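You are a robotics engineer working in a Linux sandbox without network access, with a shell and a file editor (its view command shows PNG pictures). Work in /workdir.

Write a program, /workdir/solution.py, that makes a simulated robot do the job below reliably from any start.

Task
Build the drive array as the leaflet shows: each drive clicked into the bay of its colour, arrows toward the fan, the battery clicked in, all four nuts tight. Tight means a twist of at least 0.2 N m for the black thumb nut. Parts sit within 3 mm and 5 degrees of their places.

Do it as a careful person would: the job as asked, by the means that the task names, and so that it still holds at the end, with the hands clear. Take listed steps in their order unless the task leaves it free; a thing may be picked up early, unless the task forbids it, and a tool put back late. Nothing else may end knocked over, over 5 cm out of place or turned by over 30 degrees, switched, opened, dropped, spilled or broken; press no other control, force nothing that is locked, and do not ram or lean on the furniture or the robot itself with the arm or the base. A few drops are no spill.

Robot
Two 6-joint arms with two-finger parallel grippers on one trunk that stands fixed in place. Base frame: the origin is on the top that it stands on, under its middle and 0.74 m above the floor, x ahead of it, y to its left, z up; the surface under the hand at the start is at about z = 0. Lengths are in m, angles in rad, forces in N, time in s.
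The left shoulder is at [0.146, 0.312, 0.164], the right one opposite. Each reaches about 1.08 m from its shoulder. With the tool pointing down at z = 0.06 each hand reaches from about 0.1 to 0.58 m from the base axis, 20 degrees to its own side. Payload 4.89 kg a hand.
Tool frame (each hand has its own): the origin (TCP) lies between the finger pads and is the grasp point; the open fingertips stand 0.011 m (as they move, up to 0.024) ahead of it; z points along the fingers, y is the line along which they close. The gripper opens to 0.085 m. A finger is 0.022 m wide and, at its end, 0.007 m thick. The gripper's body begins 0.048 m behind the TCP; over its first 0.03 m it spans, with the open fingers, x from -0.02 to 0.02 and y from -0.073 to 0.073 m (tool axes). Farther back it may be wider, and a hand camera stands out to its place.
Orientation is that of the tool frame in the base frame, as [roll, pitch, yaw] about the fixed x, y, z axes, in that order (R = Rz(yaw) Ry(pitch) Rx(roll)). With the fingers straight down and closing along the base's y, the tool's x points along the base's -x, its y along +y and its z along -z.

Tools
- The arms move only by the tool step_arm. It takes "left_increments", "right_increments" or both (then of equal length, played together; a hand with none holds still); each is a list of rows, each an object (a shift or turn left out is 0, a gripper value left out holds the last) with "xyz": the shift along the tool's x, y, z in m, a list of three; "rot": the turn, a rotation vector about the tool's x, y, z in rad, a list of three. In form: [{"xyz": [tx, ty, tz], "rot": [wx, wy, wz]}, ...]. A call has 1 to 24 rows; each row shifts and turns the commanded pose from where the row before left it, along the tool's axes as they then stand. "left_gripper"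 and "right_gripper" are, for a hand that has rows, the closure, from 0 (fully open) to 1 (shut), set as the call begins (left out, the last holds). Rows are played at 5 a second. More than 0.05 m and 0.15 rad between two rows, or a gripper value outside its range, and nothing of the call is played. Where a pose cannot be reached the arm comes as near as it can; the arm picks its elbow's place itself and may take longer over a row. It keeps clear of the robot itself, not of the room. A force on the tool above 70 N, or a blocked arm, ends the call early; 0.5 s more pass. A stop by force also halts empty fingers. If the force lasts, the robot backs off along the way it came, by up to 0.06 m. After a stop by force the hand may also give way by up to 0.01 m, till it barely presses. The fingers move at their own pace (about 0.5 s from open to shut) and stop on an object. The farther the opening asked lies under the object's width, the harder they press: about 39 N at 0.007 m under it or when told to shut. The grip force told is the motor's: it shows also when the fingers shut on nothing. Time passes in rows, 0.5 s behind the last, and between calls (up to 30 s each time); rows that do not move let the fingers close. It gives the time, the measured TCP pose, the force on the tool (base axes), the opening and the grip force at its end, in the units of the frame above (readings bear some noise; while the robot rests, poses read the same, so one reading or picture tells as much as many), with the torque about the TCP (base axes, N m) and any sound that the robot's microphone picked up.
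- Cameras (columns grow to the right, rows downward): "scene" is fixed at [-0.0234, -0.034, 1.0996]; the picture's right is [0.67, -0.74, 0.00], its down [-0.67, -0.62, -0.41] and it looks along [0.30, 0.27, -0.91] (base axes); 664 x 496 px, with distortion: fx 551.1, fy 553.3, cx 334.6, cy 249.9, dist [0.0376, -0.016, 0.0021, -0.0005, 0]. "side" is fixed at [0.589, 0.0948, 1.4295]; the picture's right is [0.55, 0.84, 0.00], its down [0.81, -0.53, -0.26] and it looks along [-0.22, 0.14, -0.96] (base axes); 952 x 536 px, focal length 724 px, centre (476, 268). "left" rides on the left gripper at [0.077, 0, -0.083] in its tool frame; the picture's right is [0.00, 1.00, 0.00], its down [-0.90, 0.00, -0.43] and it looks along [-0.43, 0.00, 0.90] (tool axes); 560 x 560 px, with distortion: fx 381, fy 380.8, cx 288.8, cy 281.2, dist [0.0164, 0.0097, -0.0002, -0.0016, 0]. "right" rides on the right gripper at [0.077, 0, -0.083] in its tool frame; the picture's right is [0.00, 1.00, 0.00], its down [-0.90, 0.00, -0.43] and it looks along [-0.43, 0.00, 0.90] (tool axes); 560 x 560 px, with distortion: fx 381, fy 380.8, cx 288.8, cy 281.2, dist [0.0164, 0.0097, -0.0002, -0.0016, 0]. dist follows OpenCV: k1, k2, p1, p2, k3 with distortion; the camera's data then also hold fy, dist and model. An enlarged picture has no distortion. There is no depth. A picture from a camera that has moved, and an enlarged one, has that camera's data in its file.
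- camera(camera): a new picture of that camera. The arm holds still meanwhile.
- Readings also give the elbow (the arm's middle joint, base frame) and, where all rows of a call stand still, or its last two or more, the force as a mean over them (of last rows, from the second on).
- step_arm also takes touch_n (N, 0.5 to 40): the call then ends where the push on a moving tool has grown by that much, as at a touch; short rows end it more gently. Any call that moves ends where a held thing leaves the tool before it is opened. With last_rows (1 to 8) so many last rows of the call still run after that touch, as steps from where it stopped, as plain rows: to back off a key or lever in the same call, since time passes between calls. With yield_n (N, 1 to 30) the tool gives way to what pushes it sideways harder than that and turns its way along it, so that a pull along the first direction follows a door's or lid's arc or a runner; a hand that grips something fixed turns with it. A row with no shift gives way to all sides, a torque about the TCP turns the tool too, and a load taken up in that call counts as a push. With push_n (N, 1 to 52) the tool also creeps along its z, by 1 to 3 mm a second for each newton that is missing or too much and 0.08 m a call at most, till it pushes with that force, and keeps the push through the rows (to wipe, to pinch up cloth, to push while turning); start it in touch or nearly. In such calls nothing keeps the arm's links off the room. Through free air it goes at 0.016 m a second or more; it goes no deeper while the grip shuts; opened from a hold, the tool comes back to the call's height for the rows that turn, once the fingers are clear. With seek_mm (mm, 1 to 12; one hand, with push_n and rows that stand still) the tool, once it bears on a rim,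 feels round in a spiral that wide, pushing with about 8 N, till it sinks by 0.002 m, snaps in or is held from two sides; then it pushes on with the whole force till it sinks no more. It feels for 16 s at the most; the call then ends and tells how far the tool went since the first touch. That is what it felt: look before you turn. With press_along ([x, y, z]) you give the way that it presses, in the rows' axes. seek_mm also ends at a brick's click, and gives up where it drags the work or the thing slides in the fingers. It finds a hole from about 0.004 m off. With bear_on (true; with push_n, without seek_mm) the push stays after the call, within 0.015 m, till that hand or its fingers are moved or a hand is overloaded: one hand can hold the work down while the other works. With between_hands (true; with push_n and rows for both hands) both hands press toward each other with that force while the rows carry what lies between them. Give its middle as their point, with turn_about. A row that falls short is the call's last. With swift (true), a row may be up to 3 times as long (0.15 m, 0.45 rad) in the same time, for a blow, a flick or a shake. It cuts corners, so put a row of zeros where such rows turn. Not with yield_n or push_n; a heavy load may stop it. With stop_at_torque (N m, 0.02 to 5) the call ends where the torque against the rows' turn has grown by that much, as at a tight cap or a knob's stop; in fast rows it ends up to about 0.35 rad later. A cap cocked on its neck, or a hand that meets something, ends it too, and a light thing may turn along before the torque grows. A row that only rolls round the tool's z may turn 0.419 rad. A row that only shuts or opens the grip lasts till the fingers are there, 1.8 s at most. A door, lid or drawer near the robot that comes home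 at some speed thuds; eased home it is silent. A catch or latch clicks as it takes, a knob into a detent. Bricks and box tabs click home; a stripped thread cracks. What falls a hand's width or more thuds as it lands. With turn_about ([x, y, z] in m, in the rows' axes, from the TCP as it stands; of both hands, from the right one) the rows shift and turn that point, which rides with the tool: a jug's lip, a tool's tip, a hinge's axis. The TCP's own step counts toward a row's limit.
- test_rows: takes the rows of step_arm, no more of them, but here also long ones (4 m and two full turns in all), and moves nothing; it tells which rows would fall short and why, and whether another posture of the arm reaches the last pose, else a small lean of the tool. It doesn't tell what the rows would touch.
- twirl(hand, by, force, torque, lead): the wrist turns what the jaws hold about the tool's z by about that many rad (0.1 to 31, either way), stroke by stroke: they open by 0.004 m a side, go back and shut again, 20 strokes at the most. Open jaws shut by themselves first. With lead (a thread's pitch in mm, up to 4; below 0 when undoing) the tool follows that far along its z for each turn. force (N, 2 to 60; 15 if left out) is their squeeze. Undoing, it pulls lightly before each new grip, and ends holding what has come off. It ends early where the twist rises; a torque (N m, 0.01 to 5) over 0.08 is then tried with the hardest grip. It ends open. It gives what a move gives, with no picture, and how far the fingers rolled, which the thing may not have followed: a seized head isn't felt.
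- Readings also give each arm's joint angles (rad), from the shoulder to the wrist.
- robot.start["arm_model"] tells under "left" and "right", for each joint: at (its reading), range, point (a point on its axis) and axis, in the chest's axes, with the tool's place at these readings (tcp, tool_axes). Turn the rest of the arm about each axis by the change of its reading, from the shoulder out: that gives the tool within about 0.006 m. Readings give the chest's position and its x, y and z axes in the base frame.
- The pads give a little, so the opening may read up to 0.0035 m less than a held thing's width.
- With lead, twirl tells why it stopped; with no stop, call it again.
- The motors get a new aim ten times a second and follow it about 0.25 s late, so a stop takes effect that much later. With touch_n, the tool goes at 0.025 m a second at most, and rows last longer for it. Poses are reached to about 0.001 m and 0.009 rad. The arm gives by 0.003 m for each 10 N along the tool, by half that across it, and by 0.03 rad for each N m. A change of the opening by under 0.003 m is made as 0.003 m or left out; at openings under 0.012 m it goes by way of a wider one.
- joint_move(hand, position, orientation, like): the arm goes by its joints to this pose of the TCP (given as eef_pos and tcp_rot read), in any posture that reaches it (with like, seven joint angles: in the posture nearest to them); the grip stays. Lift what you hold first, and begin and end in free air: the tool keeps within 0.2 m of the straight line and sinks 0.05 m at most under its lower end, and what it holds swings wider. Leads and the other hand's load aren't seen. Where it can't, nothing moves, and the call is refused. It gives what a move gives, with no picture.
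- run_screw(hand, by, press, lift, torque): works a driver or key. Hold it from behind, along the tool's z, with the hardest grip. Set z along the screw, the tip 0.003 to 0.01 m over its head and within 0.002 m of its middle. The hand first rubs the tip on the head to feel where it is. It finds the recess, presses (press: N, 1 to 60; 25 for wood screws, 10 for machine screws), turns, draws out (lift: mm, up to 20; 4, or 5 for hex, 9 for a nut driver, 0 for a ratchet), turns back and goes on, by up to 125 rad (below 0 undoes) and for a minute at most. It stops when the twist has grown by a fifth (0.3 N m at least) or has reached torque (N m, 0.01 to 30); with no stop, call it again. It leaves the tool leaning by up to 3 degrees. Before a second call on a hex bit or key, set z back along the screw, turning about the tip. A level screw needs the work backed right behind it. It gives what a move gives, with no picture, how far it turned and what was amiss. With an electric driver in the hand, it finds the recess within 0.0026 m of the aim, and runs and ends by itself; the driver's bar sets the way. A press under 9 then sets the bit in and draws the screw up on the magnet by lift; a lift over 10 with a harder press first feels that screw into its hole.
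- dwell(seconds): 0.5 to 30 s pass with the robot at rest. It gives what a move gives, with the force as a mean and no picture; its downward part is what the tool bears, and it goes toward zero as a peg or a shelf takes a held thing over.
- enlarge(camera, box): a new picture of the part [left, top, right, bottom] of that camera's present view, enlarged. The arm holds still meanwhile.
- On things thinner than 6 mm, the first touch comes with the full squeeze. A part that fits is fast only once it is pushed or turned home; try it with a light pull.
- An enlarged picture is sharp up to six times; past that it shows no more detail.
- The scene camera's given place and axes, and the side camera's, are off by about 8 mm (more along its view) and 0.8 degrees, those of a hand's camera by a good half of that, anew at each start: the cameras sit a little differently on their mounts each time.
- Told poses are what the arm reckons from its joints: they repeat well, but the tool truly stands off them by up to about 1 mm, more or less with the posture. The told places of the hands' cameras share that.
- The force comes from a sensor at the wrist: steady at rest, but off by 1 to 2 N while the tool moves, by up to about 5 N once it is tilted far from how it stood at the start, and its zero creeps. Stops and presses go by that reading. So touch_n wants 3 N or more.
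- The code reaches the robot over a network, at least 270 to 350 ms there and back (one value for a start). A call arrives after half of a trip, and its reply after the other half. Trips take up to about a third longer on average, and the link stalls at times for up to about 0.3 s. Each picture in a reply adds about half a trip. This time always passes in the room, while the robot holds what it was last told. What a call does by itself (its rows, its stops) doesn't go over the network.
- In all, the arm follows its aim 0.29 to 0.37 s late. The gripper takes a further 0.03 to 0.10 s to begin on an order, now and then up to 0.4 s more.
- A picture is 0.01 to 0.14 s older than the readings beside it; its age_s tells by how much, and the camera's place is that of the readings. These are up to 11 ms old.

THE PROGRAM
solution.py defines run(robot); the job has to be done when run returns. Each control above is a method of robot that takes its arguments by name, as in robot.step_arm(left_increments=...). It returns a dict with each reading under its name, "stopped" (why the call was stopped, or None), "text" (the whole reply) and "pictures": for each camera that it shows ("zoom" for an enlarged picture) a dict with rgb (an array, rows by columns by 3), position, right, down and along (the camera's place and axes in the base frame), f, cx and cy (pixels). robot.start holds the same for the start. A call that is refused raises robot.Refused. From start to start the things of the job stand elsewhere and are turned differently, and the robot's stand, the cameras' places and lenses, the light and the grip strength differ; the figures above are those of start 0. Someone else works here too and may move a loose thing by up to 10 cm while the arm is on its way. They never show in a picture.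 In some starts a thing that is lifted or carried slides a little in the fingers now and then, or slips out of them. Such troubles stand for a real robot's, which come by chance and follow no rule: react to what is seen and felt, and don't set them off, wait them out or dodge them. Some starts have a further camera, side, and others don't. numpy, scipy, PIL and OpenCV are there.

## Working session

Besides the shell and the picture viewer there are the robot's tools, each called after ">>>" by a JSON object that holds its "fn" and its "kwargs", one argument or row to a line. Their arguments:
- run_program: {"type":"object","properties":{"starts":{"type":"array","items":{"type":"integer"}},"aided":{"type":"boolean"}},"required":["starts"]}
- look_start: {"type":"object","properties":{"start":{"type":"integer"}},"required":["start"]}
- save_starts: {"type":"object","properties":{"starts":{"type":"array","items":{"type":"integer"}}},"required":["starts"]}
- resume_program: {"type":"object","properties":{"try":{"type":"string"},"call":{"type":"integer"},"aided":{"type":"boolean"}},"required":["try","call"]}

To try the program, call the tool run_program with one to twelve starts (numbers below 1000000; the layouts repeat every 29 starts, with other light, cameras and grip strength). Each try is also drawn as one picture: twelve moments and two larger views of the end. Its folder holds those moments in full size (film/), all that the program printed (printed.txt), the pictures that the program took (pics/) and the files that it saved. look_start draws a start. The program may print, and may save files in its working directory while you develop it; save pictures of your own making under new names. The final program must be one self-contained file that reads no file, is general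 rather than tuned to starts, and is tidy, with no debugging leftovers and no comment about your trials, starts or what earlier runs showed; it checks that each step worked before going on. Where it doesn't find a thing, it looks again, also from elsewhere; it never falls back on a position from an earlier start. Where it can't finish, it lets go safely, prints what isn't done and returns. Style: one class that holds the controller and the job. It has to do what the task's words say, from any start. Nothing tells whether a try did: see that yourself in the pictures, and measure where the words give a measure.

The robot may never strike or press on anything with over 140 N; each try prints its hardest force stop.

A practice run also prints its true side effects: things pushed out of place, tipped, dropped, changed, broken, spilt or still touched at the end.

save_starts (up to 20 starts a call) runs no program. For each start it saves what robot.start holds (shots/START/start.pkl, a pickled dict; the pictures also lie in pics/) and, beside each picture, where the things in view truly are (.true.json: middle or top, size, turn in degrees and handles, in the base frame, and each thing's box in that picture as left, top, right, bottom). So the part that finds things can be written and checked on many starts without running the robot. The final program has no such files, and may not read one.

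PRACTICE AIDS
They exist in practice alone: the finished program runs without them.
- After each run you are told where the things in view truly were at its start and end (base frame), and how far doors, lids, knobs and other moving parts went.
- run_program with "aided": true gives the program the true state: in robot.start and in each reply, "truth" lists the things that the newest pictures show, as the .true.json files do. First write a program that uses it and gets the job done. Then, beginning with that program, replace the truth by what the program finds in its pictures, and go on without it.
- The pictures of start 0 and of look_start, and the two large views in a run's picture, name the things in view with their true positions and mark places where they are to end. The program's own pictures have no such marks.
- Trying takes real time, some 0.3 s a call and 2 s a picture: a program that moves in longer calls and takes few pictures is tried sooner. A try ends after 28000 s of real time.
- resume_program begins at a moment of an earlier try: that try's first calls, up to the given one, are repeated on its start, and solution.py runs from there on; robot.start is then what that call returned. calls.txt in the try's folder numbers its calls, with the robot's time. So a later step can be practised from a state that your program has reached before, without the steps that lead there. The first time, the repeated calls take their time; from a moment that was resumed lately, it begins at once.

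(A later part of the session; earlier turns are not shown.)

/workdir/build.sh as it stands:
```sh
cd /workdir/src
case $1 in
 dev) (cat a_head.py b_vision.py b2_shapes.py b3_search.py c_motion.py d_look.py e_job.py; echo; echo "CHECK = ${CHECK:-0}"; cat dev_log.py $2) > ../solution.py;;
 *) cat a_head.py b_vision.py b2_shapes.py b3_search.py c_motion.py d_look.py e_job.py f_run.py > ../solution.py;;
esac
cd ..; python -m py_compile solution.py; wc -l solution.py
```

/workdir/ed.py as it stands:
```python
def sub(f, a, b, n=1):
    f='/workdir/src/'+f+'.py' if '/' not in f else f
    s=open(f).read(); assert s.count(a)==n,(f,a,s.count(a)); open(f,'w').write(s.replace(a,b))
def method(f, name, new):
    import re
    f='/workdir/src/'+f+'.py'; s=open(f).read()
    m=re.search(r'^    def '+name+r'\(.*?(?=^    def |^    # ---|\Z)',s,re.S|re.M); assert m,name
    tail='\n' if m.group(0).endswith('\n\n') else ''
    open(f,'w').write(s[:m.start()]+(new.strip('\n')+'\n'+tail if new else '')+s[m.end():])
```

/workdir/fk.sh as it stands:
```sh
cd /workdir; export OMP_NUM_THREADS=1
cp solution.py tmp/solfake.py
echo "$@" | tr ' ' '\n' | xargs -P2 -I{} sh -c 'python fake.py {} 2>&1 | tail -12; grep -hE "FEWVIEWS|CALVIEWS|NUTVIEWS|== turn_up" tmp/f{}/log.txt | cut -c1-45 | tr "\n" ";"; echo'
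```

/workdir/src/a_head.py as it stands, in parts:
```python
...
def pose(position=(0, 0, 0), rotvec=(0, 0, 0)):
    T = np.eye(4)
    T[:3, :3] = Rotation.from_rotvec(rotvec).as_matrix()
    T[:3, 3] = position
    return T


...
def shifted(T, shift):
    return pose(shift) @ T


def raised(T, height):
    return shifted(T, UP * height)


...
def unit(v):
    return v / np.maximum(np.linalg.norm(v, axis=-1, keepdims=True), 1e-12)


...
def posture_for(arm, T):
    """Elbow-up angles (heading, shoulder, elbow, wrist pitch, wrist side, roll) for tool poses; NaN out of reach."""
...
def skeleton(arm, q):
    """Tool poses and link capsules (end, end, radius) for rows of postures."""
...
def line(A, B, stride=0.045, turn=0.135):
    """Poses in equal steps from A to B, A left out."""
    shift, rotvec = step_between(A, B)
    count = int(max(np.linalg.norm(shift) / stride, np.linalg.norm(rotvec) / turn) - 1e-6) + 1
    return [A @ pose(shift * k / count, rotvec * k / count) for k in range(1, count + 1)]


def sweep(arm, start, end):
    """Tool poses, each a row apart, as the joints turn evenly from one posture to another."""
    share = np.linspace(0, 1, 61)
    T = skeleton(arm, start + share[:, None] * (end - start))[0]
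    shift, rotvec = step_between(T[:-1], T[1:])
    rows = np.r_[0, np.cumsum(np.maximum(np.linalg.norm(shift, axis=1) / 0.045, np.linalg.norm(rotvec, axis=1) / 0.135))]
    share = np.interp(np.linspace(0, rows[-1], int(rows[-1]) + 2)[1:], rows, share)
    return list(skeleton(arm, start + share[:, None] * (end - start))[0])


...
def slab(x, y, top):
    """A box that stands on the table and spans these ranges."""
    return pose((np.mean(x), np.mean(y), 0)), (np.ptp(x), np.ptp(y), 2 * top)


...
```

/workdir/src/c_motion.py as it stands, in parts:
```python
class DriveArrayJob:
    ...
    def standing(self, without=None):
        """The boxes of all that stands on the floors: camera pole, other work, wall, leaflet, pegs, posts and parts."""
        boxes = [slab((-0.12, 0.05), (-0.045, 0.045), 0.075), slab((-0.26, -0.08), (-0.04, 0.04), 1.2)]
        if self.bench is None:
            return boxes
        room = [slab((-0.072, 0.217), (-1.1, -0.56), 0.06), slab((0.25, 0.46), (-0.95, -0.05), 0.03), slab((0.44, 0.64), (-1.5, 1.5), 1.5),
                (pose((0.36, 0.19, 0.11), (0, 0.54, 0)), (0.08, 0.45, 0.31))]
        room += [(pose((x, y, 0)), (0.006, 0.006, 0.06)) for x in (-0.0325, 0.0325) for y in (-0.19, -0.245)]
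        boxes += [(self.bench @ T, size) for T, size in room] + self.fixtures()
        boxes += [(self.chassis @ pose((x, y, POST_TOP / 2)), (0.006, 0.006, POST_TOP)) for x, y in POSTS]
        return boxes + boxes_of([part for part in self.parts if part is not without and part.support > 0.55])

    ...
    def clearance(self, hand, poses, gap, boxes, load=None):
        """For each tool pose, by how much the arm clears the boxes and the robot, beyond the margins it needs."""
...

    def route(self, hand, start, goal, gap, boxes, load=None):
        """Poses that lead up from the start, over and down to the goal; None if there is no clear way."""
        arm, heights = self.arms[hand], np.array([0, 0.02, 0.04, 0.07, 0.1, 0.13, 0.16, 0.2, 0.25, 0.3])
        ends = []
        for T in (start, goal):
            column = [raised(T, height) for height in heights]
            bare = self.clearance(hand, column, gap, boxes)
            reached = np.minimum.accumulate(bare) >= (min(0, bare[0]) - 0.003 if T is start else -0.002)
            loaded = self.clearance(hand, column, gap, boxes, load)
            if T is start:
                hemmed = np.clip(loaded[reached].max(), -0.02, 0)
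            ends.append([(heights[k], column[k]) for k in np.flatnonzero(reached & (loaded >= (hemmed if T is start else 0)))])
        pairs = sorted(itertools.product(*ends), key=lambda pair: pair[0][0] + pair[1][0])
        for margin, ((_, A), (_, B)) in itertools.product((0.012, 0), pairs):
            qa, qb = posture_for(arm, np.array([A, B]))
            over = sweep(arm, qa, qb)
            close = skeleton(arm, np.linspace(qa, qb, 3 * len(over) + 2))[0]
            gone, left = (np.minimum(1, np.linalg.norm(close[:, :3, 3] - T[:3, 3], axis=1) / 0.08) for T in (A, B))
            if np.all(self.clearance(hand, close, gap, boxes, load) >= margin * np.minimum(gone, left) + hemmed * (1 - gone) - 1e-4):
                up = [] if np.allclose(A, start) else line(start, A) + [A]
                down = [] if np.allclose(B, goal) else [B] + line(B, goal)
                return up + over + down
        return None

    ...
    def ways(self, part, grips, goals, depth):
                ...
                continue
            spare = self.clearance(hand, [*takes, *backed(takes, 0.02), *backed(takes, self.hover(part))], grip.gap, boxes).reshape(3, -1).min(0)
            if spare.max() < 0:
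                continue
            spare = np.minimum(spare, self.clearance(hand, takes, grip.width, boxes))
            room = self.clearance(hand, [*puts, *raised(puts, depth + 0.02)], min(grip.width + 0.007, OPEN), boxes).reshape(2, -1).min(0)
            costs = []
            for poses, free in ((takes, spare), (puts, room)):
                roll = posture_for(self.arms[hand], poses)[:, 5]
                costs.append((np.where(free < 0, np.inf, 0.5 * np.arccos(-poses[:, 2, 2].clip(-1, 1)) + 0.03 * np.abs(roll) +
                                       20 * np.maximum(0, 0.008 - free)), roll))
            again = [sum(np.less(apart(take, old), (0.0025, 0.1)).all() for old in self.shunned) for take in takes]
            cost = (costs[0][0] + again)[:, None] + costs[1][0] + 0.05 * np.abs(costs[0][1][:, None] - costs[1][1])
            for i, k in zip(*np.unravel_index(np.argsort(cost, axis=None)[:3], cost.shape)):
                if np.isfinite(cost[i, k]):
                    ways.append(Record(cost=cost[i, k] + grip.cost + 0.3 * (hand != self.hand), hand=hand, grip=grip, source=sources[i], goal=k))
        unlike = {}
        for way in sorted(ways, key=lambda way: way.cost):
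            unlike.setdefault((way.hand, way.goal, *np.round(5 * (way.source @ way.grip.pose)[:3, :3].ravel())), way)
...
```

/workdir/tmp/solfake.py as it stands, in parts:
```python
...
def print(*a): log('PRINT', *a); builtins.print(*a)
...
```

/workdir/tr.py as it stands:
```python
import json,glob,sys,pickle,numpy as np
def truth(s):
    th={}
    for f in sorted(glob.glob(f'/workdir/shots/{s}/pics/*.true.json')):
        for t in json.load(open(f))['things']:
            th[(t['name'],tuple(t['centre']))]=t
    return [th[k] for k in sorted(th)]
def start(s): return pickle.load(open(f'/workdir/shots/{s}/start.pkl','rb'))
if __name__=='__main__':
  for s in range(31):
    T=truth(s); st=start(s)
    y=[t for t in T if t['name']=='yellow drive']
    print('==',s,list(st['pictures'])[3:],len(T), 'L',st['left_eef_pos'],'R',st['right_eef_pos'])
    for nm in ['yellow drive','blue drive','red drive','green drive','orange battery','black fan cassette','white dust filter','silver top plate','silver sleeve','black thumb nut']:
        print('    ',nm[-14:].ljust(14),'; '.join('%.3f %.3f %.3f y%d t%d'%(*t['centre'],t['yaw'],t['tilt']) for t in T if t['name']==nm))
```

View /workdir/v/a.png

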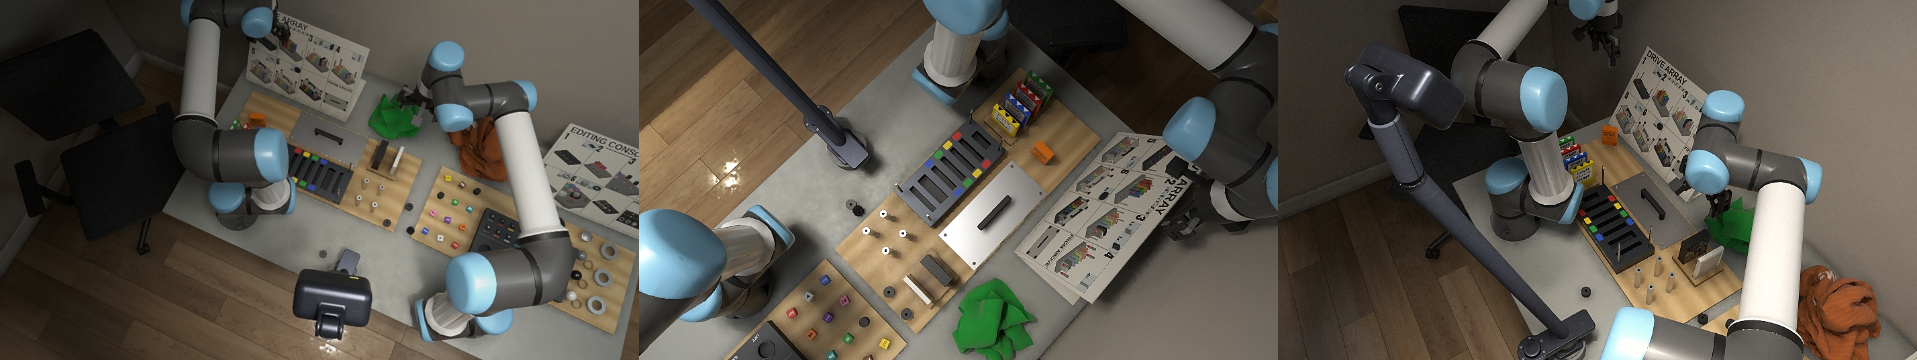

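```bash
cd /workdir; python - <<'EOF'
import cv2,json,numpy as np
from tr import start
# pixel of the head's middle in the two side views (contact sheet px -> picture px)
k=536/360
obs=[(20,(332*k,292*k)),(5,((1415-1278)*k,85*k))]
A=np.zeros((3,3));b=np.zeros(3);rays=[]
for s,(u,v) in obs:
    p=start(s)['pictures']['side']; d=np.array(p['along'])+(u-p['cx'])/p['f']*np.array(p['right'])+(v-p['cy'])/p['f']*np.array(p['down']); d/=np.linalg.norm(d)
    M=np.eye(3)-np.outer(d,d); A+=M; b+=M@p['position']; rays.append((np.array(p['position']),d,p['f']))
x=np.linalg.solve(A,b); print(x,[(np.linalg.norm(np.cross(x-o,d)), np.linalg.norm(x-o)/f*80*k) for o,d,f in rays])
EOF
```

```text
[-0.11825673  0.01577179  0.86602209] [(np.float64(0.0010372596541581927), np.float64(0.11054076119346219)), (np.float64(0.0010372596541582148), np.float64(0.09321451529647104))]
```

```bash
cd /workdir; cat tmp/fake_all.txt | grep -E "built|Stopped" | cut -c1-60 | tr '\n' ';'; pkill -f "xargs -P2"; pkill -f fake.py; cat ed.py; cat > /tmp/e1.py <<'EOF'
from ed import *
sub('a_head.py','''def sweep(arm, start, end):''','''def through(poses):
    return [T for A, B in zip(poses, poses[1:]) for T in line(A, B)]


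def column_over(arm, T):
    """T and poses ever higher over it, drawn in toward the shoulder where the arm is nearly stretched."""
    poses, inward = [T], unit((arm.base - T[:3, 3]) * (1, 1, 0))
    for step in (0.02, 0.02, 0.03, 0.03, 0.03, 0.03, 0.04, 0.045, 0.045):
        higher = raised(poses[-1], step)
        poses.append(higher if posture_for(arm, higher)[2] > arm.low[2] + 0.1 else shifted(higher, step * inward))
    return poses


def sweep(arm, start, end):''')
method('c_motion.py','route','''    def route(self, hand, start, goal, gap, boxes, load=None):
        """Poses that lead up from the start, over and down to the goal; None if there is no clear way."""
        arm, ends = self.arms[hand], []
        for T in (start, goal):
            column = column_over(arm, T)
            bare = self.clearance(hand, column, gap, boxes)
            reached = np.minimum.accumulate(bare) >= (min(0, bare[0]) - 0.003 if T is start else -0.002)
            loaded = self.clearance(hand, column, gap, boxes, load)
            if T is start:
                hemmed = np.clip(loaded[reached].max(), -0.02, 0)
            ends.append([column[:k + 1] for k in np.flatnonzero(reached & (loaded >= (hemmed if T is start else 0)))])
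        pairs = sorted(itertools.product(*ends), key=lambda pair: pair[0][-1][2, 3] + pair[1][-1][2, 3])
        for margin, (up, down) in itertools.product((0.012, 0), pairs):
            qa, qb = posture_for(arm, np.array([up[-1], down[-1]]))
            over = sweep(arm, qa, qb)
            close = skeleton(arm, np.linspace(qa, qb, 3 * len(over) + 2))[0]
            gone, left = (np.minimum(1, np.linalg.norm(close[:, :3, 3] - T[:3, 3], axis=1) / 0.08) for T in (up[-1], down[-1]))
            if np.all(self.clearance(hand, close, gap, boxes, load) >= margin * np.minimum(gone, left) + hemmed * (1 - gone) - 1e-4):
                return through(up + up[1:][-1:]) + over + through(down[1:][-1:] + down[::-1])
        return None
''')
sub('c_motion.py','''                roll = posture_for(self.arms[hand], poses)[:, 5]
                costs.append((np.where(free < 0, np.inf, 0.5 * np.arccos(-poses[:, 2, 2].clip(-1, 1)) + 0.03 * np.abs(roll) +
                                       20 * np.maximum(0, 0.008 - free)), roll))''','''                elbow, roll = posture_for(self.arms[hand], poses).T[[2, 5]]
                costs.append((np.where(free < 0, np.inf, 0.5 * np.arccos(-poses[:, 2, 2].clip(-1, 1)) + 0.03 * np.abs(roll) +
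                                       20 * np.maximum(0, 0.008 - free) + 2 * np.maximum(0, 0.75 - elbow)), roll))''')
sub('c_motion.py','''slab((-0.26, -0.08), (-0.04, 0.04), 1.2)]''','''slab((-0.26, -0.08), (-0.04, 0.04), 1.2), (pose((-0.12, 0.01, 0.87)), (0.14,) * 3)]''')
EOF
PYTHONPATH=. python /tmp/e1.py; grep -n "def line" -A6 src/a_head.py
```

```text
15 Stopped: the right arm finds no way to fold back. Not don;23 Stopped: no loose part is to be found for: nut. Not done:;0 The drive array is built.;1 The drive array is built.;2 The drive array is built.;3 The drive array is built.;4 The drive array is built.;5 The drive array is built.;6 The drive array is built.;7 The drive array is built.;8 The drive array is built.;9 The drive array is built.;10 The drive array is built.;11 The drive array is built.;12 The drive array is built.;13 The drive array is built.;14 The drive array is built.;def sub(f, a, b, n=1):
    f='/workdir/src/'+f+'.py' if '/' not in f else f
    s=open(f).read(); assert s.count(a)==n,(f,a,s.count(a)); open(f,'w').write(s.replace(a,b))
def method(f, name, new):
    import re
    f='/workdir/src/'+f+'.py'; s=open(f).read()
    m=re.search(r'^    def '+name+r'\(.*?(?=^    def |^    # ---|\Z)',s,re.S|re.M); assert m,name
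    tail='\n' if m.group(0).endswith('\n\n') else ''
    open(f,'w').write(s[:m.start()]+(new.strip('\n')+'\n'+tail if new else '')+s[m.end():])
210:def line(A, B, stride=0.045, turn=0.135):
211-    """Poses in equal steps from A to B, A left out."""
212-    shift, rotvec = step_between(A, B)
213-    count = int(max(np.linalg.norm(shift) / stride, np.linalg.norm(rotvec) / turn) - 1e-6) + 1
214-    return [A @ pose(shift * k / count, rotvec * k / count) for k in range(1, count + 1)]
215-
216-Traceback (most recent call last):
  File "/tmp/e1.py", line 2, in <module>
    sub('a_head.py','''def sweep(arm, start, end):''','''def through(poses):
    ~~~^^^^^^^^^^^^^^^^^^^^^^^^^^^^^^^^^^^^^^^^^^^^^^^^^^^^^^^^^^^^^^^^^^^^^
        return [T for A, B in zip(poses, poses[1:]) for T in line(A, B)]
        ^^^^^^^^^^^^^^^^^^^^^^^^^^^^^^^^^^^^^^^^^^^^^^^^^^^^^^^^^^^^^^^^
    ...<10 lines>...
    
    
    def sweep(arm, start, end):''')
    ^^^^^^^^^^^^^^^^^^^^^^^^^^^^^^^
  File "/workdir/ed.py", line 3, in sub
    s=open(f).read(); assert s.count(a)==n,(f,a,s.count(a)); open(f,'w').write(s.replace(a,b))
      ~~~~^^^
FileNotFoundError: [Errno 2] No such file or directory: '/workdir/src/a_head.py.py'
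```

```bash
cd /workdir; sed -i "s/'a_head.py'/'a_head'/; s/'c_motion.py'/'c_motion'/; s/return through(up + up\[1:\]\[-1:\]) + over + through(down\[1:\]\[-1:\] + down\[::-1\])/return through(up) + up[-1:] + over + down[-1:] + through(down[::-1])/" /tmp/e1.py; PYTHONPATH=. python /tmp/e1.py && bash build.sh dev && bash fk.sh 15 23; python - <<'EOF'
from tr import truth
print([(t['centre'],t['tilt']) for t in truth(23) if 'nut' in t['name']])
EOF
grep -E "SIGHT nut|FEWV|INSPECT|=== insp" tmp/f23/log.txt | cut -c1-200
```

```text
1634 solution.py
23 Stopped: no loose part is to be found for: nut. Not done: nut.
23 clock 927 calls 270 pics 117 cpu 54
CALVIEWS 7;CALVIEWS 7;NUTVIEWS 3;NUTVIEWS 3;===== turn_up nut [124.0 -53.0 8.0] y-0.0 t0.;NUTVIEWS 3;NUTVIEWS 3;
15 The drive array is built.
15 clock 924 calls 267 pics 98 cpu 61
CALVIEWS 7;CALVIEWS 7;NUTVIEWS 3;NUTVIEWS 3;===== turn_up nut [130.0 -92.0 15.0] y-139.6 ;NUTVIEWS 3;===== turn_up nut [377.5 140.0 24.5] y-171.9 ;NUTVIEWS 3;NUTVIEWS 3;NUTVIEWS 3;
[([0.121, -0.159, 0.008], 0), ([0.124, -0.053, 0.008], 0), ([0.278, -0.263, 0.008], 0)]
===== inspect nut [121.0 -159.0 8.0] y0.0 t0.0
INSPECT True [121.0 -159.0 8.0] y0.0 t0.0
===== inspect nut [124.0 -53.0 8.0] y0.0 t0.0
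INSPECT True [124.0 -53.0 8.0] y-0.0 t0.0
===== inspect nut [57.5 130.0 10.0] y45.0 t0.0
INSPECT True [57.5 130.0 10.0] y45.0 t0.0
===== inspect nut [278.0 -263.0 8.0] y0.0 t0.0
INSPECT True [278.0 -263.0 8.0] y-0.0 t0.0
```

```bash
cd /workdir; (nohup bash fk.sh $(seq 0 14) $(seq 16 22) $(seq 24 28) > tmp/fake_all.txt 2>&1 &) ; sleep 3; bash build.sh dev dev_drop.py
```

```text
1666 solution.py
```

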